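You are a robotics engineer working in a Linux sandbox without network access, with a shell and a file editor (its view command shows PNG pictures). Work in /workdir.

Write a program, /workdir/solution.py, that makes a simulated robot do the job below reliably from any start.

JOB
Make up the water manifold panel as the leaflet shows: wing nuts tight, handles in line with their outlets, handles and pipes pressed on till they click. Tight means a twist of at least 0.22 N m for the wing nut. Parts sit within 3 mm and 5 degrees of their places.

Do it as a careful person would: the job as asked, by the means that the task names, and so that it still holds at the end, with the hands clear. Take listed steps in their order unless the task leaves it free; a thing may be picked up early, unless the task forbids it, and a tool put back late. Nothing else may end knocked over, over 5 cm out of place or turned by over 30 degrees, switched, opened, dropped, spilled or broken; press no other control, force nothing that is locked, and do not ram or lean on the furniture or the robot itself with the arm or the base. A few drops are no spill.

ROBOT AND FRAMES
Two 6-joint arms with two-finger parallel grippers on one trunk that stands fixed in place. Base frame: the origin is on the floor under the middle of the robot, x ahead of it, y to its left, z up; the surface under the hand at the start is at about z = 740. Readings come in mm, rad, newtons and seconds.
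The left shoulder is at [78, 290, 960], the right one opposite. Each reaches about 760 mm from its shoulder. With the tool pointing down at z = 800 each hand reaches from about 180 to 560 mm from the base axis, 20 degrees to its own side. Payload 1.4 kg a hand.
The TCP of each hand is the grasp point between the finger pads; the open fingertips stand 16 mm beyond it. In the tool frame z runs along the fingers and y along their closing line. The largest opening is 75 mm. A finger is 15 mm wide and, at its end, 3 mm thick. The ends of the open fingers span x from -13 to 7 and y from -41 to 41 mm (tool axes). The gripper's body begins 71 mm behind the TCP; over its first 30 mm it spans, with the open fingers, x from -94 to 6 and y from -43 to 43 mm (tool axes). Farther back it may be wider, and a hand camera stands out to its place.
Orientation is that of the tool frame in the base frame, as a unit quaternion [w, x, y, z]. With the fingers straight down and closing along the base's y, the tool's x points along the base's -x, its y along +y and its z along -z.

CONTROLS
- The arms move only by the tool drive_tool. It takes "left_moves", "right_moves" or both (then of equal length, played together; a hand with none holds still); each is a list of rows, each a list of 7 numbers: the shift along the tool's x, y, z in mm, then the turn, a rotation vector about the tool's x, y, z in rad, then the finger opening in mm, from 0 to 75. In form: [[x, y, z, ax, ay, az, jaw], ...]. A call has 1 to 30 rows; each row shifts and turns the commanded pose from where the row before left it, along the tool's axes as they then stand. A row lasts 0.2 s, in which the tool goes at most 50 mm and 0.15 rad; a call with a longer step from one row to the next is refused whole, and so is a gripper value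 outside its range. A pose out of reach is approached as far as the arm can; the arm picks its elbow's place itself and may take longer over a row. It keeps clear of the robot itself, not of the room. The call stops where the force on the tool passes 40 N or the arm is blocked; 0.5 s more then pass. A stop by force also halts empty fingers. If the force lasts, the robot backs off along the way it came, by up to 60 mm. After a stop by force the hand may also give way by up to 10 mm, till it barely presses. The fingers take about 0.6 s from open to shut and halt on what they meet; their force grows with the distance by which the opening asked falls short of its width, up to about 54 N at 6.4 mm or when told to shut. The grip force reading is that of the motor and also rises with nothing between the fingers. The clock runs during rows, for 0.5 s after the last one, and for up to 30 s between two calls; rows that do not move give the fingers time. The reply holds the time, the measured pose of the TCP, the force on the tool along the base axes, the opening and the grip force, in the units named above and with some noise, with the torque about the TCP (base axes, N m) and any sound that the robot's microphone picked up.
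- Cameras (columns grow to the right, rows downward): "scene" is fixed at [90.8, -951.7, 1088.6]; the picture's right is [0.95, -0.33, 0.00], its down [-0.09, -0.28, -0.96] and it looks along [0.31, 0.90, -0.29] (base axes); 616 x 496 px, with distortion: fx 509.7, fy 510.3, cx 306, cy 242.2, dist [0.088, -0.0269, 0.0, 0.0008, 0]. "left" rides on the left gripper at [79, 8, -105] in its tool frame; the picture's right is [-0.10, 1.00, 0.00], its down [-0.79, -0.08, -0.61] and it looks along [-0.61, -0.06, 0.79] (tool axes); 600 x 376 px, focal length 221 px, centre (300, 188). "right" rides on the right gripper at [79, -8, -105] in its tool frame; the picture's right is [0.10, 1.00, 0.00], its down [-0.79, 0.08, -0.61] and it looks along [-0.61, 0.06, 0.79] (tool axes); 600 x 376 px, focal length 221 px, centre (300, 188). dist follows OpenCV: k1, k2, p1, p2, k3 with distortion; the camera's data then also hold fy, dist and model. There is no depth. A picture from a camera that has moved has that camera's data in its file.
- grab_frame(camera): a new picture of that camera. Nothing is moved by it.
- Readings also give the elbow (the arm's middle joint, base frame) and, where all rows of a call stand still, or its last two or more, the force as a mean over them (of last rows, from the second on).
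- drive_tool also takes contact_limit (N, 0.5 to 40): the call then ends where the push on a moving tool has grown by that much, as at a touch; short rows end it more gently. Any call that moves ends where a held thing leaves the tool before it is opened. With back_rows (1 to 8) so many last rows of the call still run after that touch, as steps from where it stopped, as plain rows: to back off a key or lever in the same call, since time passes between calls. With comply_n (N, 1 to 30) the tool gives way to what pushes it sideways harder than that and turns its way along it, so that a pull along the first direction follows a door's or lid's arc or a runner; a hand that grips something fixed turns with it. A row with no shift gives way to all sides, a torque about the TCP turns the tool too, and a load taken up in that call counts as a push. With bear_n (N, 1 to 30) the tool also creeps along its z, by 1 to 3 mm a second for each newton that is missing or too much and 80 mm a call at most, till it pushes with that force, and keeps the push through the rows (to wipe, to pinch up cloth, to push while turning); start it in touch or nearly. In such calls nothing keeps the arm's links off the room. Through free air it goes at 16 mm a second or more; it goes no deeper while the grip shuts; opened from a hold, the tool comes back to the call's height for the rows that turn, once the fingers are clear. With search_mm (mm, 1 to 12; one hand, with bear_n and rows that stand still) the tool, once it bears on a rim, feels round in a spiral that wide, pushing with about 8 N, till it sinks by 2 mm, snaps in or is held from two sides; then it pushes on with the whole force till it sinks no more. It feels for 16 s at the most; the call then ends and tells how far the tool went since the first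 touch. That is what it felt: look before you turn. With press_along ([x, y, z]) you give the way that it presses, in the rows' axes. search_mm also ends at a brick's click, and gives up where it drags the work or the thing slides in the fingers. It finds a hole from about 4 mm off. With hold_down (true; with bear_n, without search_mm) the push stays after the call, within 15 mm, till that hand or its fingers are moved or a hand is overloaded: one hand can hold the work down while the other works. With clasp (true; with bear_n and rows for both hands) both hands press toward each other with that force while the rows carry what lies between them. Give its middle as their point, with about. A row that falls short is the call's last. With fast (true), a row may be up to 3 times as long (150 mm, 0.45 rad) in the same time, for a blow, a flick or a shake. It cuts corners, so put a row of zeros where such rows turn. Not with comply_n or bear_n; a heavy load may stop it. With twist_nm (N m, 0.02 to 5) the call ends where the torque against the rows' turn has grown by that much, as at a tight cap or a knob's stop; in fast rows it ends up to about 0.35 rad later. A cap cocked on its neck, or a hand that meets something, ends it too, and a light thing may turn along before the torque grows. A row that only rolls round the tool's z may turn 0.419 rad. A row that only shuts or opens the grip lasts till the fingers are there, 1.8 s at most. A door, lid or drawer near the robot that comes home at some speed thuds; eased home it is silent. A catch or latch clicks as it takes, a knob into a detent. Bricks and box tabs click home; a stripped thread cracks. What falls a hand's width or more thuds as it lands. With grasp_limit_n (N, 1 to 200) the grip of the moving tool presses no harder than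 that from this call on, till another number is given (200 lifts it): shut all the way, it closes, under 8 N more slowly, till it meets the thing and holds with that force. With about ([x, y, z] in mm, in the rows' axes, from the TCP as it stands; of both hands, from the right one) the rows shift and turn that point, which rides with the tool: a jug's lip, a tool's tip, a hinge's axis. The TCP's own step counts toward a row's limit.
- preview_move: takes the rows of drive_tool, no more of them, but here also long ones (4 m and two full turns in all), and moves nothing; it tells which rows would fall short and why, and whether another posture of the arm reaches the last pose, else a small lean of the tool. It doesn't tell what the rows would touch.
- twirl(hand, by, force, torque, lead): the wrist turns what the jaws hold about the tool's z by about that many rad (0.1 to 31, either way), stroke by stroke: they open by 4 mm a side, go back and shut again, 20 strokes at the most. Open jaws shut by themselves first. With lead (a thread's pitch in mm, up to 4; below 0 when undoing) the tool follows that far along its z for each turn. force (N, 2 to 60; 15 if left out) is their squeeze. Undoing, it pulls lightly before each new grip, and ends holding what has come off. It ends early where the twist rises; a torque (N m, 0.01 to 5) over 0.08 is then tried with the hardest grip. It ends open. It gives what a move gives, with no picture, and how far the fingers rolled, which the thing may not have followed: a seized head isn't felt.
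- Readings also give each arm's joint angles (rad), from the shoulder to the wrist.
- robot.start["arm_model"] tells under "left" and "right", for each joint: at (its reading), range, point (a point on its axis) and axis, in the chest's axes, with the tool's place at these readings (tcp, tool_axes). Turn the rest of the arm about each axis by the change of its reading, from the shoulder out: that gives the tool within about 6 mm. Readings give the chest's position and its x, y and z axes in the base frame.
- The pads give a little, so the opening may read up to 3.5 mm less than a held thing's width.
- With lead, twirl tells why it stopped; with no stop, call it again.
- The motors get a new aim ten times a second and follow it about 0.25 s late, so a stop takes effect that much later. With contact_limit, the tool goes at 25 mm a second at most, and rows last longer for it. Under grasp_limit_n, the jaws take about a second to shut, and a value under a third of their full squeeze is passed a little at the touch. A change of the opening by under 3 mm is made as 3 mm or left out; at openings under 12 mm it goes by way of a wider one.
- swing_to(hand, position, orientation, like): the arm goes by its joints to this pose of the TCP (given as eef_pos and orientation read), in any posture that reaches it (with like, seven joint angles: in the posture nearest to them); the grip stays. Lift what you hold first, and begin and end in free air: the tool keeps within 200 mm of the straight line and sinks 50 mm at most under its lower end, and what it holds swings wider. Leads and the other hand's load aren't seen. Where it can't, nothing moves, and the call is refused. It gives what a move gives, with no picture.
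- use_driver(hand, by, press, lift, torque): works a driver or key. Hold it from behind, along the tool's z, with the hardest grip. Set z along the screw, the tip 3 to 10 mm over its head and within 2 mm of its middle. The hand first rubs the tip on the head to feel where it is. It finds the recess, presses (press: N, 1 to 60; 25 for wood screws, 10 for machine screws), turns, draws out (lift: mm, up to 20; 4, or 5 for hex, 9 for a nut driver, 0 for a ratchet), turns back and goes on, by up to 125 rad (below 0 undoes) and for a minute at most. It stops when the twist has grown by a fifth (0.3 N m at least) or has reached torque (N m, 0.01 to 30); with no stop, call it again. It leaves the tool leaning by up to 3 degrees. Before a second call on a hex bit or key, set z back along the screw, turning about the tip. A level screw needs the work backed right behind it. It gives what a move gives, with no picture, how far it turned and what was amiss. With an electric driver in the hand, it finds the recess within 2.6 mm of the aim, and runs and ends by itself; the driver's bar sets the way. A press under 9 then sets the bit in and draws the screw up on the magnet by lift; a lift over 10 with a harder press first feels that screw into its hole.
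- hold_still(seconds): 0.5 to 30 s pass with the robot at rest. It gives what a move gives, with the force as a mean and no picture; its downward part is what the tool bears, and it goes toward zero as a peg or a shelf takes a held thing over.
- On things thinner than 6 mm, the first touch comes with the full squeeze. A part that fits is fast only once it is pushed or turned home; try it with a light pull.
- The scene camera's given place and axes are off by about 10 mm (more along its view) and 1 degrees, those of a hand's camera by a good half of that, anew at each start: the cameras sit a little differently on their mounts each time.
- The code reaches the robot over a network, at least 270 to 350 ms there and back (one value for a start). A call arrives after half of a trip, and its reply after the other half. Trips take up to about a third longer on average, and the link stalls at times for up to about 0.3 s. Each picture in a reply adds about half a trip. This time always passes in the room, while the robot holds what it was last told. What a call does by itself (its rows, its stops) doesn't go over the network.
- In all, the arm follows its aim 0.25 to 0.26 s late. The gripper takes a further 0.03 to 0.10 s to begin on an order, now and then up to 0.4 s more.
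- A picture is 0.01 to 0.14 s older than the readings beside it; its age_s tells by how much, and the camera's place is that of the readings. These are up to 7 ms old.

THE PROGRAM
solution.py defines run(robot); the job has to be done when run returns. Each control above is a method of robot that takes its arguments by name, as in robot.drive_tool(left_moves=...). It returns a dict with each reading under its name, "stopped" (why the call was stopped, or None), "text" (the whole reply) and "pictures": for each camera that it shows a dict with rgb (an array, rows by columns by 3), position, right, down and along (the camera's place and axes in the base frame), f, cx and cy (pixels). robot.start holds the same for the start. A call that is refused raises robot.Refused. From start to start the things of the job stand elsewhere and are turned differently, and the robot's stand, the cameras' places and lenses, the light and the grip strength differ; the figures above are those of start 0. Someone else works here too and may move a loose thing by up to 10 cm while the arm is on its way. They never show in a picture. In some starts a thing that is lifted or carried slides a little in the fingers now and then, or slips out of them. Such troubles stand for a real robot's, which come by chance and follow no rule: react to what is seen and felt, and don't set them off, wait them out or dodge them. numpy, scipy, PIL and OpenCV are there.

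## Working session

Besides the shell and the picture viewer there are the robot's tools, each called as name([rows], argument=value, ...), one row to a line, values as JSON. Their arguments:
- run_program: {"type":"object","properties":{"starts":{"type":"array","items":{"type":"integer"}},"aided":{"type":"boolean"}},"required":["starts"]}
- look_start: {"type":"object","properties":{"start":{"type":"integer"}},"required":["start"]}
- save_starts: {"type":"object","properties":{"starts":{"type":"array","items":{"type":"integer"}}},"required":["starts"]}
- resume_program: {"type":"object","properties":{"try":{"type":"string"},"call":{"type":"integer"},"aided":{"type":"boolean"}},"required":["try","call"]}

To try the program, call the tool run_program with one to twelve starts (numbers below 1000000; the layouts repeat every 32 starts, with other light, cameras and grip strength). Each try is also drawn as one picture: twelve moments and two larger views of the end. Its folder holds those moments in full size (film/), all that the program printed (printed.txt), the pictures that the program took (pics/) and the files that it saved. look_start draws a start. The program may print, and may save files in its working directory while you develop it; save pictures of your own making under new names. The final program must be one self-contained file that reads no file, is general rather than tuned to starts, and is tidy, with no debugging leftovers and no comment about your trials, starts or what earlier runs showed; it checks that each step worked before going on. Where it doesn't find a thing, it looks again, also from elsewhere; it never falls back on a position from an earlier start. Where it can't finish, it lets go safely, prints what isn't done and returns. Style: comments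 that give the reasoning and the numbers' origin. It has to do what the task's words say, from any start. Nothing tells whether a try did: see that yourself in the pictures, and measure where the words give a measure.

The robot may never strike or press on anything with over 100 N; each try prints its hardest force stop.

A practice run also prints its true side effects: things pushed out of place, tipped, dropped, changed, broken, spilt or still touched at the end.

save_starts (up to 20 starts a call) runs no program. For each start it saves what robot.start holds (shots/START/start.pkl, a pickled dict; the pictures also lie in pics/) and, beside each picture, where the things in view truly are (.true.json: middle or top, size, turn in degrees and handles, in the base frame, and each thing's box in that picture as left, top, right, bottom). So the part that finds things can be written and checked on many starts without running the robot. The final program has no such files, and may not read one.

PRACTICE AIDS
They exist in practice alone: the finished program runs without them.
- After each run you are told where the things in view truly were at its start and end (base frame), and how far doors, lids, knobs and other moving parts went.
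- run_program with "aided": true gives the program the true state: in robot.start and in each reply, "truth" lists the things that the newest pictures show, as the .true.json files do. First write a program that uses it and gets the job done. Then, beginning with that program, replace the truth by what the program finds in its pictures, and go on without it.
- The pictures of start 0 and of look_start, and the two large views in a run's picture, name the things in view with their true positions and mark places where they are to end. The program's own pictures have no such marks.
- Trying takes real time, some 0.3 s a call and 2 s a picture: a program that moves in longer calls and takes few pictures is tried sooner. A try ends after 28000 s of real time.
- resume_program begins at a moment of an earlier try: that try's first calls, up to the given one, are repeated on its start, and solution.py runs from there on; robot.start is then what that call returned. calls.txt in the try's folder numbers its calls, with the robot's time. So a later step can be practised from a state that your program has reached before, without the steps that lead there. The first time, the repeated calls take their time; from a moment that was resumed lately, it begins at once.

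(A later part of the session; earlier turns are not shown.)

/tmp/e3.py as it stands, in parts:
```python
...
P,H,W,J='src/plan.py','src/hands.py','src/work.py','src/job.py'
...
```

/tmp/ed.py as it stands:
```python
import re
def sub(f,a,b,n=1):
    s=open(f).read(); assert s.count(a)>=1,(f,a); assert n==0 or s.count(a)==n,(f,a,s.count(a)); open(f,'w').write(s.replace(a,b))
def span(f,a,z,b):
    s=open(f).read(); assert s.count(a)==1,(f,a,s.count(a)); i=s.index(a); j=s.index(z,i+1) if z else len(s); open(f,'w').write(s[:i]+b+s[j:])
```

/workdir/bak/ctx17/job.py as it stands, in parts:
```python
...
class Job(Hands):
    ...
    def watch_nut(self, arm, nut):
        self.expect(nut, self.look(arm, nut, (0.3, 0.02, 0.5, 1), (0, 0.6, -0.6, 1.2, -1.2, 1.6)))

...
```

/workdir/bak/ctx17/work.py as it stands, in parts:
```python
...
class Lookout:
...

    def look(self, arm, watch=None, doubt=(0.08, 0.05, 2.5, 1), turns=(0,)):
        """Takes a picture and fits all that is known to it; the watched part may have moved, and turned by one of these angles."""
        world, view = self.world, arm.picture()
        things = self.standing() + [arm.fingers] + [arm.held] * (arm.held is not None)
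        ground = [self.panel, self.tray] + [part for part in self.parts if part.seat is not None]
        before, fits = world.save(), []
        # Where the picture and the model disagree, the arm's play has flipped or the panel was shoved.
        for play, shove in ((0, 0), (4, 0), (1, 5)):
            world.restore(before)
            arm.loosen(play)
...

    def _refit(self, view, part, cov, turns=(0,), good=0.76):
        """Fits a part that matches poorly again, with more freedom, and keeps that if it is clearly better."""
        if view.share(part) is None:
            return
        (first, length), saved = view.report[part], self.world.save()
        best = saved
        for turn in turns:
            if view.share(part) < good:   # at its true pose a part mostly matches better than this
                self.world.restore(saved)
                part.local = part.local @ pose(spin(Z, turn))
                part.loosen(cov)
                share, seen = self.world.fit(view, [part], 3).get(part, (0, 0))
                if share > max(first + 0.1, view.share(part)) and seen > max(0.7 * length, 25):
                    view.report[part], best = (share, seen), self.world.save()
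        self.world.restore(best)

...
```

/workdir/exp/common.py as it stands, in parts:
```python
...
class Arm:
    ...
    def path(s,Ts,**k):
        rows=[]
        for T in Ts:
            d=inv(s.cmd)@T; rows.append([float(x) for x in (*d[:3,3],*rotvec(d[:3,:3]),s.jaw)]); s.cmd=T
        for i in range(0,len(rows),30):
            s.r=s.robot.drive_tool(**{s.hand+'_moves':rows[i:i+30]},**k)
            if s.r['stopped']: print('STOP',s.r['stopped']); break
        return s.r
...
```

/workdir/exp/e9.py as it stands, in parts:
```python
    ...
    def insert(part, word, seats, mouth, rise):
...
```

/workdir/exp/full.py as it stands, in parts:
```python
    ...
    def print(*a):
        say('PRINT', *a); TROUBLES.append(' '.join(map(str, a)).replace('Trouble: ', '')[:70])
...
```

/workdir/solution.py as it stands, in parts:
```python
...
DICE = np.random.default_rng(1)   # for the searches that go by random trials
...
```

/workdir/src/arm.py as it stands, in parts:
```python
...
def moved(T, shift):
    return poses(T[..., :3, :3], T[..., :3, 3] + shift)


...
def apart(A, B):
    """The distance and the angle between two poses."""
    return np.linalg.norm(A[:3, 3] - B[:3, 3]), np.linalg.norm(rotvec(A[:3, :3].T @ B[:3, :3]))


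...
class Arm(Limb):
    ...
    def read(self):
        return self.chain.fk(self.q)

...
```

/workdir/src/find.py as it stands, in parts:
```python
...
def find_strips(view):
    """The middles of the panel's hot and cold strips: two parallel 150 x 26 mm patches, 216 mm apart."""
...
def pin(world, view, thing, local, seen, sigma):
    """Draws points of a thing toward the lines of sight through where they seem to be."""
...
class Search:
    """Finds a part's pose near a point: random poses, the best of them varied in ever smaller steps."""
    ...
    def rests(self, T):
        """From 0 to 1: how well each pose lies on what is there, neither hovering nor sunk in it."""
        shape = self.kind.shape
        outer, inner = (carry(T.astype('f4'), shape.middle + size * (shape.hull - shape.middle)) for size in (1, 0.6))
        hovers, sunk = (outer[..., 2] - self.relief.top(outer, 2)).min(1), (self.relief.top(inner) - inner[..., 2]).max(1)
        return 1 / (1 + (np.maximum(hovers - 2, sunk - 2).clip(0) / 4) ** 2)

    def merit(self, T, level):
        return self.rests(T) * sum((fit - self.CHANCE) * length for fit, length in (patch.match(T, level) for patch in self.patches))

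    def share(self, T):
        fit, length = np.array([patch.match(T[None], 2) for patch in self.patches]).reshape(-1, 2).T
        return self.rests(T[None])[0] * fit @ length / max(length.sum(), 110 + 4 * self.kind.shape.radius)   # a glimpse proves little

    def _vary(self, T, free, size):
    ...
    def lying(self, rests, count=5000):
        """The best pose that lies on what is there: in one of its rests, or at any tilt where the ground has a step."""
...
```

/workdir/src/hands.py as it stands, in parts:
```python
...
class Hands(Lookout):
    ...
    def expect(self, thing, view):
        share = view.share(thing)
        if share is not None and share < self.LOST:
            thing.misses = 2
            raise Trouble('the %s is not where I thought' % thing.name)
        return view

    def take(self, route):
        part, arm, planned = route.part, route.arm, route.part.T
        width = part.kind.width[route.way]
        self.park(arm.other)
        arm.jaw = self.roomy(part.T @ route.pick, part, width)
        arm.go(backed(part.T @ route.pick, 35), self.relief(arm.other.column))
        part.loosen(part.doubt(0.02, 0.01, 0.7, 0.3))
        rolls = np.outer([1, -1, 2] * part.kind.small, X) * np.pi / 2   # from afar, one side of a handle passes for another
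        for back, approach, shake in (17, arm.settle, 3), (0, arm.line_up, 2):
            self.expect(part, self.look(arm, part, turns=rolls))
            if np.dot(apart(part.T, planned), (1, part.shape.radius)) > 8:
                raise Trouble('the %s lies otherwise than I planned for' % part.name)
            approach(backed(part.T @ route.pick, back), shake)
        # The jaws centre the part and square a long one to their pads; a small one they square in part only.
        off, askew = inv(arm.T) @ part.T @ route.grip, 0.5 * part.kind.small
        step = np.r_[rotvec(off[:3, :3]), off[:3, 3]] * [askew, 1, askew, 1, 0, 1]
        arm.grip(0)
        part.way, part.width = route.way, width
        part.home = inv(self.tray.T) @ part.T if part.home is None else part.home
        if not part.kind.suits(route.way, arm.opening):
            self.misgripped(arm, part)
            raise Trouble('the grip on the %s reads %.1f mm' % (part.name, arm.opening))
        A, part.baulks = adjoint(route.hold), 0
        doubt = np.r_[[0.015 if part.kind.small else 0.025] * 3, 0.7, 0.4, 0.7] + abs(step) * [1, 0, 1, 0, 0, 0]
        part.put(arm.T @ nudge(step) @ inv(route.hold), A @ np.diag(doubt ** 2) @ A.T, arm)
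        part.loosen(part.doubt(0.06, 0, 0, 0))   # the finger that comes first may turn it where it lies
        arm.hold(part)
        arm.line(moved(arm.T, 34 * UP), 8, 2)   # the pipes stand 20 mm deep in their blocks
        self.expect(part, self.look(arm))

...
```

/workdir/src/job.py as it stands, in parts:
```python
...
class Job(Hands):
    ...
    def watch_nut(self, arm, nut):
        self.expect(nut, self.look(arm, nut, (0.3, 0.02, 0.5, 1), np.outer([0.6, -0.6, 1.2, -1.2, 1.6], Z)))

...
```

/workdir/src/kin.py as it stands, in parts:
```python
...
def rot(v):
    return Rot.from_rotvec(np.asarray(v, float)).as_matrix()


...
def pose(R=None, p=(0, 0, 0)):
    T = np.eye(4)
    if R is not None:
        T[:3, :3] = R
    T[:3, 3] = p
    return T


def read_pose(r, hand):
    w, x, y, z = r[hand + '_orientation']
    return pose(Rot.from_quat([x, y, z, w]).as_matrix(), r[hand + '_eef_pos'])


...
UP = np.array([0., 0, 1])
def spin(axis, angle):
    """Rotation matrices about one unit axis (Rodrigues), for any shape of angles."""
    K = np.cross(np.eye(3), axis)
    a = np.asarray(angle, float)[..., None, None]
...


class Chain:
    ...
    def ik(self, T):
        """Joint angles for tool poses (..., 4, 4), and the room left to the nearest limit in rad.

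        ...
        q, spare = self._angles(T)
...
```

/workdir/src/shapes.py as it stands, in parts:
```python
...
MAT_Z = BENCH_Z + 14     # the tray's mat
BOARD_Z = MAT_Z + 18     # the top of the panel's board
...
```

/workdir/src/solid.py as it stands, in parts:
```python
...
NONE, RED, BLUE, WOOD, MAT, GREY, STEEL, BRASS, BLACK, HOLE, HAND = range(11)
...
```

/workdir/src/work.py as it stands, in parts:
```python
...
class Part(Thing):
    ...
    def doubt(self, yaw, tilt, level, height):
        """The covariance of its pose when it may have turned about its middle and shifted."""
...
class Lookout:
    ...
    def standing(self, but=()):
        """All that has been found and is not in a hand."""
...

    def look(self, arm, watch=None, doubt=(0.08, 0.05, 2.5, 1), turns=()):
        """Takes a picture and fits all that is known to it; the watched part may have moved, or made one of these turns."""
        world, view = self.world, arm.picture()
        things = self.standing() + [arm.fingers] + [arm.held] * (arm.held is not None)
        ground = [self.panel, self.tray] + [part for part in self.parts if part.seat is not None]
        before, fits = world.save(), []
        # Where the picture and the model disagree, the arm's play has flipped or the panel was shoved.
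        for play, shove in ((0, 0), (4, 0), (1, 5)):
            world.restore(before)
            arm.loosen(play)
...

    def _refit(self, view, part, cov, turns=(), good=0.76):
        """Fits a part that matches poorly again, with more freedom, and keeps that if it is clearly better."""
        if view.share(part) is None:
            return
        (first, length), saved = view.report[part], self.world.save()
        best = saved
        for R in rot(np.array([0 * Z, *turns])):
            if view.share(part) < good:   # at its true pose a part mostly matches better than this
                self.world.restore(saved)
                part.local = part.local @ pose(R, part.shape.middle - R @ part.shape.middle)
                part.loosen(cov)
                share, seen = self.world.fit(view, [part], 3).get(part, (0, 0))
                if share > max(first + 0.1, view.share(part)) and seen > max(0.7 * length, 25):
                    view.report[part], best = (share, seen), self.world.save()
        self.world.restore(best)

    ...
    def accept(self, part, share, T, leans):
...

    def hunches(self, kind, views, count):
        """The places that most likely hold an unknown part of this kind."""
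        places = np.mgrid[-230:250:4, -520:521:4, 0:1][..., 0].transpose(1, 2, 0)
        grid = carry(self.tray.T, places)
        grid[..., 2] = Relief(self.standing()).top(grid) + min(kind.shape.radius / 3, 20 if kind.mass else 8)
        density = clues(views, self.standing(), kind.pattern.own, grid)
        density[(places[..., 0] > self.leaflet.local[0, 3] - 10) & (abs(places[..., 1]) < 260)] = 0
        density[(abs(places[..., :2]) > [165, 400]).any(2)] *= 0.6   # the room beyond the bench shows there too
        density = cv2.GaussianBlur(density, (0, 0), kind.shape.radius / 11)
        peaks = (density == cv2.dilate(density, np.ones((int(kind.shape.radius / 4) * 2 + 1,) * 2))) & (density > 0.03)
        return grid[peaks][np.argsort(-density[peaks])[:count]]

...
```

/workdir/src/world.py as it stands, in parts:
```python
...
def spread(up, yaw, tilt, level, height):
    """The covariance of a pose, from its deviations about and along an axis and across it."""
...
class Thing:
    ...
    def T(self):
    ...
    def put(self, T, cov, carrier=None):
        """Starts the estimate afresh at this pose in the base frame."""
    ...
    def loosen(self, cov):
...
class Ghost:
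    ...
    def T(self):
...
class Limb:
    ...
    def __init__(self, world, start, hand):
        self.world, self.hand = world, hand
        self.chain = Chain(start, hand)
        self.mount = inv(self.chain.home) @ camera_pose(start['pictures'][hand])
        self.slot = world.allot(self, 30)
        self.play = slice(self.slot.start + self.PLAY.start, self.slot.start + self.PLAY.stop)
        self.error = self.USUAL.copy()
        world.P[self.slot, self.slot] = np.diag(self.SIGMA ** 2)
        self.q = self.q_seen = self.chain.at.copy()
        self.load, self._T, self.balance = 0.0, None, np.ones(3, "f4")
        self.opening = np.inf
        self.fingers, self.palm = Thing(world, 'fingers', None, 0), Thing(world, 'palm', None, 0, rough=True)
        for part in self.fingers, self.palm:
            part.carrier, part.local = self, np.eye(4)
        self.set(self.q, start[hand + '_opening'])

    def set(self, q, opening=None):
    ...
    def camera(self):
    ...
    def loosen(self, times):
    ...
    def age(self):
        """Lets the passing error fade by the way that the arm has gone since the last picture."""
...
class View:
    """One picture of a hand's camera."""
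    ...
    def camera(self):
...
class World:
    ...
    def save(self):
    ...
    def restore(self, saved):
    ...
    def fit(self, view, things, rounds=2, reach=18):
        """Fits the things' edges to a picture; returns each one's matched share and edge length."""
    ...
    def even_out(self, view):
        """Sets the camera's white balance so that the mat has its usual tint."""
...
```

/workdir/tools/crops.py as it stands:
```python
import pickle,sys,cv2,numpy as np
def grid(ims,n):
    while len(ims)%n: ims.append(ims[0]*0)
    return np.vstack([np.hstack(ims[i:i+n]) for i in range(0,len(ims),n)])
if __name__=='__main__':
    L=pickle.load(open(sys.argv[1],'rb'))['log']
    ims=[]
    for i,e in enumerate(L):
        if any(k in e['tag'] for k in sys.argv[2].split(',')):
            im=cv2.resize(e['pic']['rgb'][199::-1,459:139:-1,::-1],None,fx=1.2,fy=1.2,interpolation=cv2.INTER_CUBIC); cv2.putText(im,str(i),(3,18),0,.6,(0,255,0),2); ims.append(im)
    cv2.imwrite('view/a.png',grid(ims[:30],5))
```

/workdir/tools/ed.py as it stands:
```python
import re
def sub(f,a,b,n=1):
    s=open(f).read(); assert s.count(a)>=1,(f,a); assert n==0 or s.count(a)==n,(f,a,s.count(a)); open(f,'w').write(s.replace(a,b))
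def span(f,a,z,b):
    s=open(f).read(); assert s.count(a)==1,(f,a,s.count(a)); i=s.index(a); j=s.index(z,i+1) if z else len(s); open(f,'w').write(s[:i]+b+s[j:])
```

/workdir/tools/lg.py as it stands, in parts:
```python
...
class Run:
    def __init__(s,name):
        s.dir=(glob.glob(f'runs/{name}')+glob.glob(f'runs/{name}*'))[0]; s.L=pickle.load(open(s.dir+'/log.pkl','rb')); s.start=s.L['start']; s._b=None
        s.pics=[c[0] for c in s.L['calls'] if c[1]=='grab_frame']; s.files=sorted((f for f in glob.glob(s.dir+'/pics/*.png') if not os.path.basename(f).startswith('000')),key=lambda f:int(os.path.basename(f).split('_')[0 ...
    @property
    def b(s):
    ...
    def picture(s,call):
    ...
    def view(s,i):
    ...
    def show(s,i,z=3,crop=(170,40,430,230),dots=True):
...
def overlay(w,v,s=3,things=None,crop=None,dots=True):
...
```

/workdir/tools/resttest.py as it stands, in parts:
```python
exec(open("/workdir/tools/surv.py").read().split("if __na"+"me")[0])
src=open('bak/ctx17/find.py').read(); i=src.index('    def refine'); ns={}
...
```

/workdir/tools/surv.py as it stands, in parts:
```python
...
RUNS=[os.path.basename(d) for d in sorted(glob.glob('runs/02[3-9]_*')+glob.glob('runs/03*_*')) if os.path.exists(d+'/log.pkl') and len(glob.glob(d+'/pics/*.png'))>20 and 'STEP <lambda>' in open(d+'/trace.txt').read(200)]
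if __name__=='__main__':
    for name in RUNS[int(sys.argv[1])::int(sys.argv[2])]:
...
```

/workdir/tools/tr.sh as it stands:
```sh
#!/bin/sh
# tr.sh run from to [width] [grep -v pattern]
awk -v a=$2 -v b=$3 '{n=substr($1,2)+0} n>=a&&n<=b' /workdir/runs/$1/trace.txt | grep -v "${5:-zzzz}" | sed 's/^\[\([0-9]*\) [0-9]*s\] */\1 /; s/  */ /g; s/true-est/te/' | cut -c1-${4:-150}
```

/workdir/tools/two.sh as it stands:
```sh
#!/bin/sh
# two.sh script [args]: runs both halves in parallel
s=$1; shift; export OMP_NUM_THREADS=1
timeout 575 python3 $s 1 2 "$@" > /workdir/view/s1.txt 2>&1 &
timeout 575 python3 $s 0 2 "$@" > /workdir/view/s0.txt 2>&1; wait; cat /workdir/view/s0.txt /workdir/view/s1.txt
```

```bash
cd /workdir; export OMP_NUM_THREADS=1; python3 - <<'E'
import sys; sys.path.insert(0,'/workdir/tools')
from ed import *
sub('src/find.py',"""        return self.rests(T[None])[0] * fit @ length / max(length.sum(), 110 + 4 * self.kind.shape.radius)   # a glimpse proves little
""","""        enough = 4 * self.kind.shape.radius + (45 if self.kind.pattern.own in (RED, BLUE) else 110)   # a glimpse proves little
        return self.rests(T[None])[0] * fit @ length / max(length.sum(), enough)
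""")
E
cat > /tmp/roll.py <<'E'
import sys; sys.argv=['x']; sys.path.insert(0,'/workdir/tools')
from lg import *
import collections
def test(name,idx=None):
    r=Run(name); b=r.b; out=collections.Counter()
    lines=open(r.dir+'/trace.txt').read().split('\n'); cur=None; todo=[]
    for l in lines:
        if 'ROUTE' in l: cur=l.split('ROUTE ')[1].split(' [')[0] if ('handle' in l or 'nut' in l) else None; p=np.array(l.split('[')[2].split(']')[0].split(),float)
        elif ' grip ' in l or 'STEP' in l: cur=None
        elif cur and ' look ' in l: todo.append((int(l.split('look ')[1].split()[0]),cur,p))
    for i,nm,p in todo:
        v=r.view(i); b.world.P[:]=0; v.limb.loosen(0.3); b.world.even_out(v)
        part=min((q for q in b.parts if q.name==nm and q.local is not None),key=lambda q:np.linalg.norm(q.middle-p))
        v.report=b.world.fit(v,[part]); s0=v.share(part); T0=part.T
        if s0 is None: continue
        saved=b.world.save(); rep=dict(v.report)
        b._refit(v,part,part.doubt(0.08,0.05,2.5,1),np.outer([1,-1,2],X)*np.pi/2)
        ch=apart(T0,part.T)[1]>.7; out[nm.split()[1],bool(ch)]+=1
        if ch: print(name,i,nm,'%.2f -> %.2f'%(s0,v.share(part)),'tilt %.0f -> %.0f'%tuple(np.degrees(np.arccos([T0[2,2].clip(-1,1),part.T[2,2].clip(-1,1)]))),[l for l in lines if ' look %d '%i in l][0][-40:])
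        # a wrong roll: is it mended?
        if 'handle' in nm and s0>.6 and not ch:
            R=spin(X,np.pi/2*DICE.integers(1,4)); b.world.restore(saved); part.local=part.local@pose(R,part.shape.middle-R@part.shape.middle); part.loosen(part.doubt(.02,.01,1,.5))
            v.report=b.world.fit(v,[part]); s1=v.share(part); b._refit(v,part,part.doubt(0.08,0.05,2.5,1),np.outer([1,-1,2],X)*np.pi/2)
            ok=T0[:3,2]@part.T[:3,2]>.9; out['mended',bool(ok)]+=1
            if not ok: print('   not mended',i,'%.2f wrong %.2f -> %.2f'%(s0,s1,v.share(part)),T0[:3,2].round(1),part.T[:3,2].round(1))
    print(name,dict(out),flush=True)
for n in os.environ['R'].split(): test(n)
E
(R="030_start30 030_start4 028_start24" timeout 550 python3 /tmp/roll.py > view/s0.txt 2>&1 &  R="030_start15 030_start6 029_start19" timeout 550 python3 /tmp/roll.py > view/s1.txt 2>&1; wait); cat view/s0.txt view/s1.txt | cut -c1-210
```

```text
030_start30 21 red handle 0.51 -> 0.69 tilt 87 -> 7 true-est [-1.7  1.1 -0.9] yaw 32 tilt 88
   not mended 25 0.74 wrong 0.71 -> 0.71 [-0. -0.  1.] [ 0.  0. -1.]
030_start30 26 blue handle 0.62 -> 0.79 tilt 1 -> 87 true-est [-0.2  0.2 -0.4] yaw 41 tilt 88
   not mended 152 0.95 wrong 0.45 -> 0.81 [-0.  0.  1.] [ 0.2  0.1 -1. ]
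   not mended 164 0.82 wrong 0.76 -> 0.76 [-1.  -0.   0.1] [-0.1 -0.  -1. ]
   not mended 177 0.93 wrong 0.50 -> 0.77 [-0. -0.  1.] [-0.1 -0.1 -1. ]
030_start30 196 blue handle 0.36 -> 0.47 tilt 180 -> 4 true-est [ 0.1  0.2 -0.7] yaw -3 tilt 87
030_start30 201 blue handle 0.56 -> 0.78 tilt 87 -> 175  true-est [-0.7 -2.7 -0.3] yaw -4 tilt 0
030_start30 202 blue handle 0.47 -> 0.78 tilt 87 -> 175  true-est [-0.7 -2.9 -0.4] yaw -4 tilt 0
030_start30 206 blue handle 0.56 -> 0.74 tilt 8 -> 86 rue-est [-0.4 -1.7  1.5] yaw -64 tilt 87
   not mended 220 0.64 wrong 0.49 -> 0.49 [-0.  -0.3  1. ] [ 0.   0.3 -1. ]
   not mended 221 0.73 wrong 0.62 -> 0.74 [-0.  -0.3  1. ] [-0.1  1.   0.2]
030_start30 {('handle', False): 20, ('mended', True): 12, ('handle', True): 6, ('mended', False): 6, ('nut', False): 6}
   not mended 25 0.88 wrong 0.58 -> 0.88 [0.5 0.  0.9] [ 0.2  1.  -0.2]
   not mended 186 0.87 wrong 0.50 -> 0.80 [ 0. -0.  1.] [ 0.   0.1 -1. ]
030_start4 {('handle', False): 14, ('mended', False): 2, ('mended', True): 12, ('nut', False): 10}
   not mended 117 0.88 wrong 0.51 -> 0.80 [-0.5  0.9  0.1] [-0.  0. -1.]
   not mended 118 0.90 wrong 0.65 -> 0.87 [-0.5  0.9  0.1] [ 0. -0.  1.]
   not mended 133 0.82 wrong 0.56 -> 0.78 [0. 0. 1.] [ 0.  -0.1 -1. ]
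   not mended 183 0.64 wrong 0.65 -> 0.65 [-0. -0.  1.] [ 0. -0. -1.]
   not mended 191 0.75 wrong 0.66 -> 0.66 [ 0. -0.  1.] [0.1 1.  0. ]
   not mended 200 0.71 wrong 0.58 -> 0.58 [ 0. -0.  1.] [-0.  0. -1.]
028_start24 {('nut', False): 12, ('handle', False): 22, ('mended', True): 14, ('mended', False): 6}
   not mended 204 0.71 wrong 0.68 -> 0.68 [0. 0. 1.] [ 0. -1. -0.]
   not mended 205 0.72 wrong 0.65 -> 0.65 [-0. -0.  1.] [ 0. -1. -0.]
030_start15 {('nut', False): 4, ('handle', False): 19, ('mended', True): 16, ('mended', False): 2}
   not mended 144 0.88 wrong 0.41 -> 0.82 [-0.  0.  1.] [ 0.1 -0.1 -1. ]
   not mended 152 0.91 wrong 0.42 -> 0.78 [ 0. -0.  1.] [ 0.  0. -1.]
   not mended 153 0.96 wrong 0.71 -> 0.83 [ 0. -0.  1.] [ 0.   0.1 -1. ]
   not mended 165 0.84 wrong 0.79 -> 0.79 [-0.5  0.9  0.1] [-0.  0. -1.]
   not mended 166 0.91 wrong 0.64 -> 0.91 [-0.5  0.9  0. ] [ 0. -0.  1.]
   not mended 187 0.91 wrong 0.79 -> 0.79 [-0. -0.  1.] [ 0.  0. -1.]
030_start6 {('nut', False): 10, ('handle', False): 18, ('mended', True): 10, ('mended', False): 6}
029_start19 163 red handle 0.51 -> 0.61 tilt 87 -> 95 true-est [-0.7  0.9 -0.5] yaw 15 tilt 89
   not mended 168 0.65 wrong 0.54 -> 0.54 [ 0.  -1.   0.1] [-0.1  1.  -0.1]
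029_start19 {('nut', False): 8, ('handle', True): 1, ('handle', False): 17, ('mended', False): 1, ('mended', True): 15}
```

```bash
cd /workdir; export OMP_NUM_THREADS=1; cat > /tmp/roll.py <<'E'
import sys; sys.argv=['x']; sys.path.insert(0,'/workdir/tools')
from lg import *
import collections
def test(name,idx=None):
    r=Run(name); b=r.b; out=collections.Counter()
    lines=open(r.dir+'/trace.txt').read().split('\n'); cur=None; todo=[]
    for l in lines:
        if 'ROUTE' in l: cur=l.split('ROUTE ')[1].split(' [')[0] if ('handle' in l) else None; p=np.array(l.split('[')[2].split(']')[0].split(),float)
        elif ' grip ' in l or 'STEP' in l: cur=None
        elif cur and ' look ' in l: todo.append((int(l.split('look ')[1].split()[0]),cur,p,l))
    for i,nm,p,l in todo:
        v=r.view(i); b.world.P[:]=0; b.world.even_out(v)
        part=min((q for q in b.parts if q.name==nm and q.local is not None),key=lambda q:np.linalg.norm(q.middle-p))
        s0=r.L['views'][i]['report'].get(b.world.members.index(part),(0,0))[0]; T0=part.T; t=time.time()
        s=Search([v],part.kind,part.middle,6,b.standing([part])); T,leans=s.lying(part.kind.rests); out['t']+=time.time()-t
        ch=T0[:3,2]@T[:3,2]<.8; out[bool(ch)]+=1
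        if ch: print(name,i,nm,'ekf %.2f search %.2f -> %.2f merit %.0f -> %.0f'%(s0,s.share(T0),s.share(T),s.merit(T0[None],3)[0],s.merit(T[None],3)[0]),'tilt %.0f -> %.0f'%tuple(np.degrees(np.arccos([T0[2,2].clip(-1,1),T[2,2].clip(-1,1)]))),leans,l[-16:])
    print(name,dict(out),flush=True)
for n in os.environ['R'].split(): test(n)
E
(R="030_start30 030_start4 028_start24 026_start0 027_start16" timeout 550 python3 /tmp/roll.py > view/s0.txt 2>&1 &  R="030_start15 030_start6 029_start19 029_start8 028_start5" timeout 550 python3 /tmp/roll.py > view/s1.txt 2>&1; wait); cat view/s0.txt view/s1.txt | cut -c1-210
```

```text
030_start30 25 blue handle ekf 0.75 search 0.43 -> 0.45 merit 14 -> 19 tilt 1 -> 87 False ] yaw 41 tilt 88
030_start30 26 blue handle ekf 0.62 search 0.36 -> 0.42 merit 9 -> 16 tilt 1 -> 87 False ] yaw 41 tilt 88
030_start30 170 red handle ekf 0.82 search 0.30 -> 0.33 merit 10 -> 11 tilt 1 -> 180 False ] yaw -34 tilt 0
030_start30 196 blue handle ekf 0.40 search 0.33 -> 0.54 merit 2 -> 25 tilt 180 -> 87 False ] yaw -3 tilt 87
030_start30 197 blue handle ekf 0.50 search 0.33 -> 0.51 merit 2 -> 24 tilt 180 -> 87 False ] yaw -3 tilt 87
030_start30 201 blue handle ekf 0.50 search 0.40 -> 0.56 merit 8 -> 34 tilt 87 -> 0 False 3] yaw -4 tilt 0
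030_start30 202 blue handle ekf 0.45 search 0.37 -> 0.55 merit 5 -> 30 tilt 87 -> 0 False 4] yaw -4 tilt 0
030_start30 206 blue handle ekf 0.57 search 0.34 -> 0.49 merit 8 -> 22 tilt 8 -> 87 False  yaw -64 tilt 87
030_start30 207 blue handle ekf 0.53 search 0.28 -> 0.43 merit 2 -> 17 tilt 8 -> 87 False  yaw -64 tilt 87
030_start30 220 blue handle ekf 0.61 search 0.05 -> 0.10 merit 1 -> 6 tilt 17 -> 87 False ] yaw -8 tilt 90
030_start30 221 blue handle ekf 0.70 search 0.04 -> 0.11 merit 2 -> 4 tilt 16 -> 148 True ] yaw -8 tilt 90
030_start30 {'t': 11.508018255233765, False: 15, True: 11}
030_start4 26 red handle ekf 0.91 search 0.20 -> 0.23 merit 9 -> 8 tilt 28 -> 79 True  yaw -30 tilt 28
030_start4 {'t': 7.715172529220581, False: 13, True: 1}
028_start24 112 red handle ekf 0.85 search 0.25 -> 0.27 merit 4 -> 3 tilt 84 -> 87 False ] yaw 42 tilt 87
028_start24 183 red handle ekf 0.59 search 0.03 -> 0.16 merit -1 -> 6 tilt 0 -> 180 False .5] yaw 2 tilt 0
028_start24 184 red handle ekf 0.42 search 0.04 -> 0.15 merit -0 -> 3 tilt 0 -> 180 False .4] yaw 2 tilt 0
028_start24 192 blue handle ekf 0.76 search 0.01 -> 0.13 merit 0 -> 6 tilt 3 -> 131 True 1] yaw -3 tilt 0
028_start24 199 blue handle ekf 0.76 search 0.01 -> 0.13 merit 0 -> 8 tilt 1 -> 180 False luhan 0.76 true?
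028_start24 200 blue handle ekf 0.77 search 0.01 -> 0.09 merit 0 -> 5 tilt 0 -> 180 False luhan 0.77 true?
028_start24 {'t': 10.426262140274048, True: 6, False: 16}
026_start0 {'t': 10.270858764648438, False: 26}
027_start16 {'t': 8.160229682922363, False: 17}
030_start15 146 red handle ekf 0.67 search 0.28 -> 0.35 merit 6 -> 8 tilt 1 -> 180 False ] yaw -32 tilt 0
030_start15 147 red handle ekf 0.83 search 0.30 -> 0.33 merit 10 -> 11 tilt 4 -> 180 False ] yaw -32 tilt 0
030_start15 {'t': 8.979915380477905, False: 17, True: 2}
030_start6 25 red handle ekf 0.00 search 0.00 -> 0.00 merit 0 -> 0 tilt 0 -> 180 False ] yaw -69 tilt 0
030_start6 31 blue handle ekf 0.00 search 0.00 -> 0.00 merit 0 -> 0 tilt 27 -> 180 False ] yaw -9 tilt 87
030_start6 138 red handle ekf 0.43 search 0.20 -> 0.20 merit 4 -> 7 tilt 1 -> 87 False 4] yaw 15 tilt 0
030_start6 139 red handle ekf 0.49 search 0.17 -> 0.19 merit 2 -> 5 tilt 1 -> 87 False 4] yaw 15 tilt 0
030_start6 160 red handle ekf 0.00 search 0.00 -> 0.00 merit 0 -> 0 tilt 88 -> 87 False ] yaw -7 tilt 89
030_start6 161 red handle ekf 0.00 search 0.00 -> 0.00 merit 0 -> 0 tilt 88 -> 0 False ] yaw -7 tilt 89
030_start6 {'t': 11.257567167282104, True: 6, False: 18}
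029_start19 164 red handle ekf 0.50 search 0.22 -> 0.17 merit -4 -> 1 tilt 88 -> 128 True ] yaw 15 tilt 89
029_start19 {'t': 7.683678388595581, False: 17, True: 1}
029_start8 {'t': 8.67845869064331, False: 22}
028_start5 178 red handle ekf 0.67 search 0.01 -> 0.15 merit -0 -> 5 tilt 0 -> 97 True .1] yaw 0 tilt 0
028_start5 179 red handle ekf 0.75 search 0.01 -> 0.07 merit 0 -> 4 tilt 0 -> 87 False .1] yaw 0 tilt 0
028_start5 187 red handle ekf 0.72 search 0.01 -> 0.07 merit 0 -> 4 tilt 0 -> 87 False . ] yaw 0 tilt 0
028_start5 188 red handle ekf 0.78 search 0.01 -> 0.09 merit 0 -> 3 tilt 0 -> 68 True . ] yaw 0 tilt 0
028_start5 196 red handle ekf 0.83 search 0.01 -> 0.10 merit 0 -> 4 tilt 4 -> 174 True .9] yaw 4 tilt 0
028_start5 197 red handle ekf 0.75 search 0.02 -> 0.07 merit -0 -> 2 tilt 5 -> 110 True . ] yaw 4 tilt 0
028_start5 {'t': 10.145999193191528, False: 16, True: 6}
```

```bash
cd /workdir; export OMP_NUM_THREADS=1; python3 - <<'E'
import sys; sys.path.insert(0,'/workdir/tools')
from ed import *
sub('src/work.py',"""    def look(self, arm, watch=None, doubt=(0.08, 0.05, 2.5, 1), turns=()):
        \"\"\"Takes a picture and fits all that is known to it; the watched part may have moved, or made one of these turns.\"\"\"""",
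"""    def look(self, arm, watch=None, doubt=(0.08, 0.05, 2.5, 1), turns=(0,)):
        \"\"\"Takes a picture and fits all that is known to it; the watched part may have moved, and turned by one of these angles.\"\"\"""")
sub('src/work.py',"def _refit(self, view, part, cov, turns=(), good=0.76):","def _refit(self, view, part, cov, turns=(0,), good=0.76):")
sub('src/work.py',"        for R in rot(np.array([0 * Z, *turns])):\n","        for turn in turns:\n")
sub('src/work.py',"part.local = part.local @ pose(R, part.shape.middle - R @ part.shape.middle)","part.local = part.local @ pose(spin(Z, turn))")
sub('src/job.py',"np.outer([0.6, -0.6, 1.2, -1.2, 1.6], Z)","(0, 0.6, -0.6, 1.2, -1.2, 1.6)")
sub('src/hands.py',"""        rolls = np.outer([1, -1, 2] * part.kind.small, X) * np.pi / 2   # from afar, one side of a handle passes for another
        for back, approach, shake in (17, arm.settle, 3), (0, arm.line_up, 2):
            self.expect(part, self.look(arm, part, turns=rolls))
""","""        for back, approach, shake in (17, arm.settle, 3), (0, arm.line_up, 2):
            view = self.expect(part, self.look(arm, part))
            if part.kind.small:
                self.reconsider(part, view)
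""")
sub('src/work.py',"    def hunches(self, kind, views, count):",'''    def reconsider(self, part, view):
        """From afar one side of a handle may pass for another; a close picture overrules that if it is clear."""
        search = Search([view], part.kind, part.middle, 6, self.standing([part]))
        if search.patches:
            T, leans = search.lying(part.kind.rests)
            if T[:3, 2] @ part.T[:3, 2] < 0.5 and search.share(T) > max(search.share(part.T), part.kind.least) + 0.05:
                self.accept(part, search.share(T), T, leans)

    def hunches(self, kind, views, count):''')
E
sh tools/tr.sh 030_start15 1 210 150 "settle" | head -70
```

```text
14 look 0 l pan 0.82 
18 look 1 l pan 0.92 
23 look 2 l pan 0.93 
28 look 3 l pan 0.91 
52 PRINT Trouble: I do not find the tray
52 STEP <lambda> tray
60 look 4 r pan 0.89 
64 look 5 r pan 0.94 
68 look 6 r pan 0.88 
72 look 7 r pan 0.89 
96 look 8 r 
100 look 9 r pan 0.76 
104 look 10 r pan 0.87 
108 look 11 r pan 0.88 
112 look 12 r pan 0.80 
116 look 13 r pan 0.76 
122 look 14 l 
126 look 15 l 
130 look 16 l 
134 look 17 l 
138 look 18 l 
142 look 19 l 
147 look 20 l 
151 look 21 l 
155 look 22 l 
160 look 23 l 
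165 look 24 l 
169 look 25 l 
173 look 26 l pan 0.94 
177 look 27 l pan 0.89 
182 look 28 l pan 0.78 
186 look 29 l pan 0.79 
190 look 30 l pan 0.94 
194 look 31 l pan 0.87 
198 look 32 l pan 0.92 
202 look 33 l pan 0.88 
206 look 34 l 
210 look 35 l pan 0.76 
210 search hot manifold [ 529. -346. 774.] -> [ 541. -361. 781.] tilt 0 0.61
210 search cold manifold [515. 61. 774.] -> [521. 85. 780.] tilt 0 0.58
210 search red handle [ 366. -370. 761.] -> [ 366. -366. 763.] tilt 0 0.63
210 search red handle [ 545. -510. 761.] -> [ 548. -508. 763.] tilt 0 0.56
210 search red handle [ 522. -447. 761.] -> [ 523. -447. 763.] tilt 0 0.65
210 search blue handle [375. 75. 761.] -> [375. 74. 763.] tilt 0 0.64
210 search blue handle [ 347. -114. 761.] -> [ 343. -116. 763.] tilt 0 0.61
210 search blue handle [462. 171. 761.] -> [463. 170. 763.] tilt 0 0.61
210 search wing nut [342. 190. 761.] -> [342. 190. 762.] tilt 90 0.70
210 search wing nut [ 369. -426. 761.] -> [ 368. -427. 762.] tilt 90 0.66
210 search clamp bar [410. 185. 762.] -> [414. 188. 760.] tilt 180 0.61
210 search clamp bar [ 435. -467. 762.] -> [ 443. -473. 760.] tilt 0 0.69
210 MARK 01
210 STEP fit_manifold hot manifold
210 ROUTE hot manifold [ 541. -361. 781.] tilt 0 cost 2.5 right w 30.4 d 8 lean [14. 14.] goal 0 [ 565. -144. 797.] 1s
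```

```bash
cd /workdir; export OMP_NUM_THREADS=1; cat > /tmp/v15.py <<'E'
import sys; sys.argv=['x']; sys.path.insert(0,'/workdir/tools')
from lg import *
r=Run('030_start15')
ims=[]
for i in (14,16,18,21,25,26): ims.append(r.show(i,z=1,crop=None))
for c in r.pics[4:7]+r.pics[14:17]: ims.append(r.picture(c)['rgb'][::-1,::-1,::-1].copy())
cv2.imwrite('view/a.png',grid(ims,3))
v=r.view(35); b=r.b; print((inv(b.tray.T)@b.panel.T).round(2))
for i in range(14,27):
    v=r.view(i); print(i,find_strips(v) is not None, v.limb.camera[:3,3].round(), end='; ')
E
python3 /tmp/v15.py
```

```text
[[ 1.    0.06 -0.   44.19]
 [-0.06  1.   -0.   -5.86]
 [ 0.    0.    1.   17.92]
 [ 0.    0.    0.    1.  ]]
14 False [ 429.  -15. 1048.]; 15 False [ 323. -163. 1039.]; 16 False [ 548.   63. 1018.]; 17 False [325.  27. 938.]; 18 False [ 439.  -75. 1125.]; 19 False [ 319. -192. 1050.]; 20 False [528.  98. 983.]; 21 False [298.  31. 947.]; 22 False [ 476.  -76. 1075.]; 23 False [ 277. -205. 1021.]; 24 False [ 578.  114. 1003.]; 25 False [357.  10. 999.]; 26 True [ 450.  -40. 1093.]; 
```

View /workdir/view/a.png

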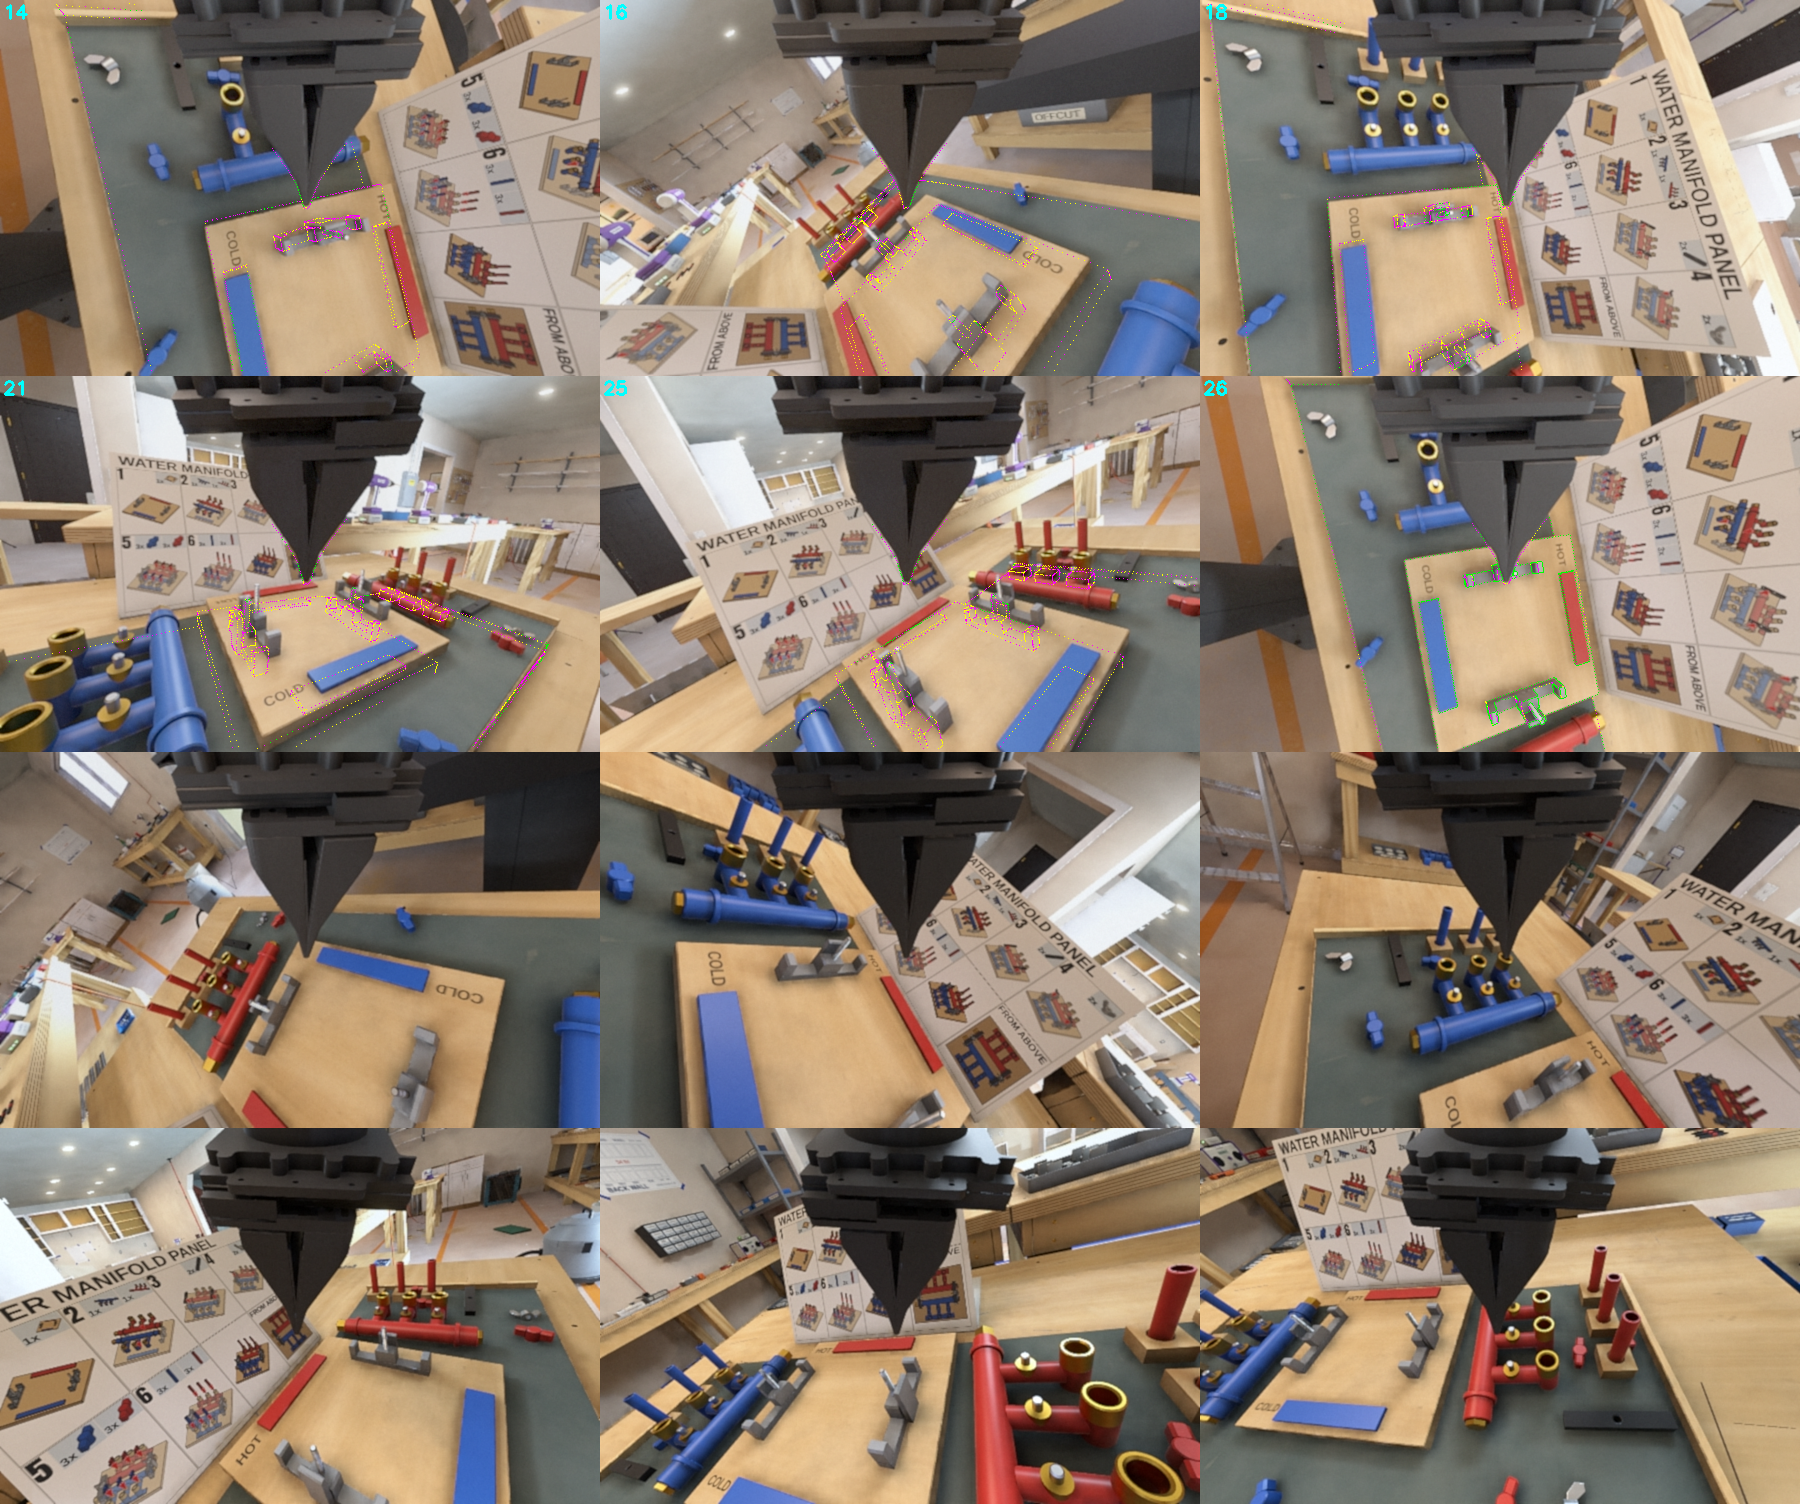

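```bash
cd /workdir; export OMP_NUM_THREADS=1; cat > tools/traytest.py <<'E'
import sys; sys.argv=sys.argv[:3]
exec(open("/workdir/tools/surv.py").read().split("if __na"+"me")[0])
def shot(r,b,call):
    C={c[0]:c for c in r.L['calls']}; k=call
    while C[k][1]=='grab_frame': k-=1
    arm=[a for a in b.arms if a.hand==C[call][2]['camera']][0]
    for a in b.arms: a.set(a.chain.ik(read_pose(C[k][3],a.hand))[0],C[k][3][a.hand+'_opening'])
    arm.age(); return arm,View(arm,r.picture(call))
def panel_step(b,arm,view,fresh,n):
    saved=b.world.save(); strips=find_strips(view)
    if strips and fresh:
        hot,cold=strips; b.panel.put(pose(spin(UP,np.arctan2(*(hot-cold)[1::-1])),(hot+cold)/2-4*UP),spread(Z,0.2,0.001,40,0.1))
    if strips and n<2: pin(b.world,view,b.panel,[[108.2,0,4],[-108.2,0,4]],strips,4)
    if strips or n: view.report=b.world.fit(view,[b.panel,arm.fingers],3)
    if (view.share(b.panel) or 0)>.5: b.world.even_out(view); return True
    b.world.restore(saved)
def prepare(name):
    r=Run(name); Vs=r.L['views']; ti=r.b.world.members.index(r.b.tray)
    last=max(i for i,e in enumerate(Vs[:60]) if e['m'][ti].get('local') is not None and e['call']<=Vs[0]['call']+230 and all(e['m'][r.b.world.members.index(p)].get('local') is None for p in r.b.parts))
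    r.view(last); true=inv(r.b.panel.T)@r.b.tray.T; r._b=None; b=r.b; n=0; logged={e['call'] for e in Vs}; todo=[]
    for c in r.pics:
        if n<4:
            arm,v=shot(r,b,c); n+=bool(panel_step(b,arm,v,n==0,n)); first=arm
        elif [x for x in r.L['calls'] if x[0]==c][0][2]['camera']==first.hand and len(todo)<7: todo.append(c)
        else: break
    return r,b,true,todo
if __name__=='__main__':
    exec(open('/tmp/cand.py').read())
    for name in RUNS[int(sys.argv[1])::int(sys.argv[2])]:
        r,b,true,todo=prepare(name); out=[]; t=time.time()
        for c in todo[:6 if '030_start15' in name else 2]:
            arm,v=shot(r,b,c); b.world.fit(v,[b.panel,arm.fingers]); saved=b.world.save()
            b.tray.put(b.panel.T@true,spread(Z,.003,.001,1,.3)); v.report=b.world.fit(v,[b.tray]); s0=v.share(b.tray) or 0; b.world.restore(saved)
            s=cand(b,arm,v); e=apart(b.tray.T,b.panel.T@true) if b.tray.local is not None else (99,9); b.world.restore(saved)
            out.append('%.2f:%.2f/%.0f%s'%(s0,s,e[0],'!'*int(e[0]>9)))
        print(name,true[:2,3].round(),'%.0f'%np.degrees(np.arcsin(true[1,0])),*out,'%.0fs'%(time.time()-t),flush=True)
E
cat > /tmp/cand.py <<'E'
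def cand(self,arm,view):
    guess = pose(self.panel.T[:3, :3] @ spin(Z, np.pi * (self.panel.T[0, 0] < 0)), self.panel.T[:3, 3] + (MAT_Z - BOARD_Z) * UP)
    saved=self.world.save(); best=0,saved
    for k in range(24):
        self.world.restore(saved)
        self.tray.put(moved(guess @ pose(spin(Z, DICE.normal() * 0.04*(k>0))), spin(UP, 2.4 * k) @ X * 16 * k ** 0.5), spread(Z, 0.05, 0.001, 14, 0.3))
        view.report = self.world.fit(view, [self.tray], 4, 30)
        best=max(best,(view.share(self.tray) or 0,self.world.save()),key=lambda f:f[0])
    self.world.restore(best[1]); return best[0]
E
time sh tools/two.sh tools/traytest.py
```

```text
026_start0 [ 0. -0.] -0 0.79:0.79/1 0.80:0.83/77! 8s
026_start24 [ 0. -0.] 0 0.78:0.81/3 0.82:0.83/10! 8s
027_start15 [-44.   4.] 3 0.59:0.60/1 0.61:0.61/1 10s
027_start24 [ 0. -0.] 0 0.68:0.68/0 0.66:0.68/9! 10s
028_start24 [ 0. -0.] -0 0.85:0.86/41! 0.51:0.58/1 9s
028_start6 [-0.  0.] 0 0.77:0.77/1 0.73:0.73/1 7s
029_start19 [47. -8.] 3 0.69:0.70/0 0.70:0.70/2 5s
029_start6 [-0.  0.] 0 0.76:0.77/1 0.87:0.87/2 7s
030_start15 [-44.   3.] 3 0.42:0.31/17! 0.38:0.33/24! 0.32:0.46/23! 9s
030_start4 [-0. -0.] -0 0.67:0.67/1 0.77:0.77/3 5s
026_start13 [ 0. -0.] 0 0.71:0.71/1 0.72:0.74/1 10s
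026_start28 [0. 2.] 0 0.56:0.57/4 0.70:0.70/3 12s
027_start16 [-0.  0.] 0 0.59:0.59/2 0.62:0.61/1 11s
027_start5 [ 20. -11.] 4 0.71:0.72/0 0.68:0.70/0 11s
028_start5 [21. -4.] 4 0.71:0.72/8 0.79:0.80/8 11s
028_start8 [-0. -0.] 0 0.80:0.87/66! 0.71:0.75/2 5s
029_start29 [-0. -0.] -0 0.65:0.65/2 0.76:0.76/3 5s
029_start8 [-0. -0.] 0 0.69:0.70/1 0.62:0.62/0 8s
030_start30 [-0. -0.] -0 0.88:0.88/0 0.82:0.82/0 5s
030_start6 [-0.  0.] 0 0.77:0.77/0 0.85:0.85/0 5s
real	3m31.334s
user	6m47.007s
sys	0m8.322s
```

```bash
cd /workdir; export OMP_NUM_THREADS=1; cat > /tmp/t15.py <<'E'
exec(open("/workdir/tools/traytest.py").read().split("if __na"+"me__=='__main__':\n    exec")[0])
r,b,true,todo=prepare('030_start15'); ims=[]; print(todo, r.pics[:12])
for c in r.pics[4:10]:
    arm,v=shot(r,b,c); arm.balance[:]=1; b.world.fit(v,[b.panel,arm.fingers]); saved=b.world.save(); out=[]
    for k in range(2):
        b.world.restore(saved); b.tray.put(b.panel.T@true,spread(Z,.003,.001,1,.3))
        for _ in range(3*k): b.world.even_out(v)
        v.report=b.world.fit(v,[b.tray,b.panel]); out+=[v.share(b.tray),v.share(b.panel)]
    print(c,np.round(out,2),arm.balance); ims.append(overlay(b.world,v,1.3)); b.world.restore(saved)
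cv2.imwrite('view/a.png',grid(ims,3))
E
python3 /tmp/t15.py
```

```text
[44, 48, 52] [6, 10, 14, 18, 23, 28, 32, 36, 40, 44, 48, 52]
23 [0.15 0.13 0.15 0.13] [1.01 1.02 0.98]
28 [0.21 0.17 0.22 0.17] [1.01 1.02 0.97]
32 [0.3  0.34 0.29 0.35] [1.02 1.01 0.97]
36 [0.36 0.55 0.36 0.55] [1.01 1.02 0.97]
40 [0.34 0.55 0.34 0.55] [1.01 1.02 0.97]
44 [0.53 0.59 0.52 0.57] [1.01 1.02 0.98]
```

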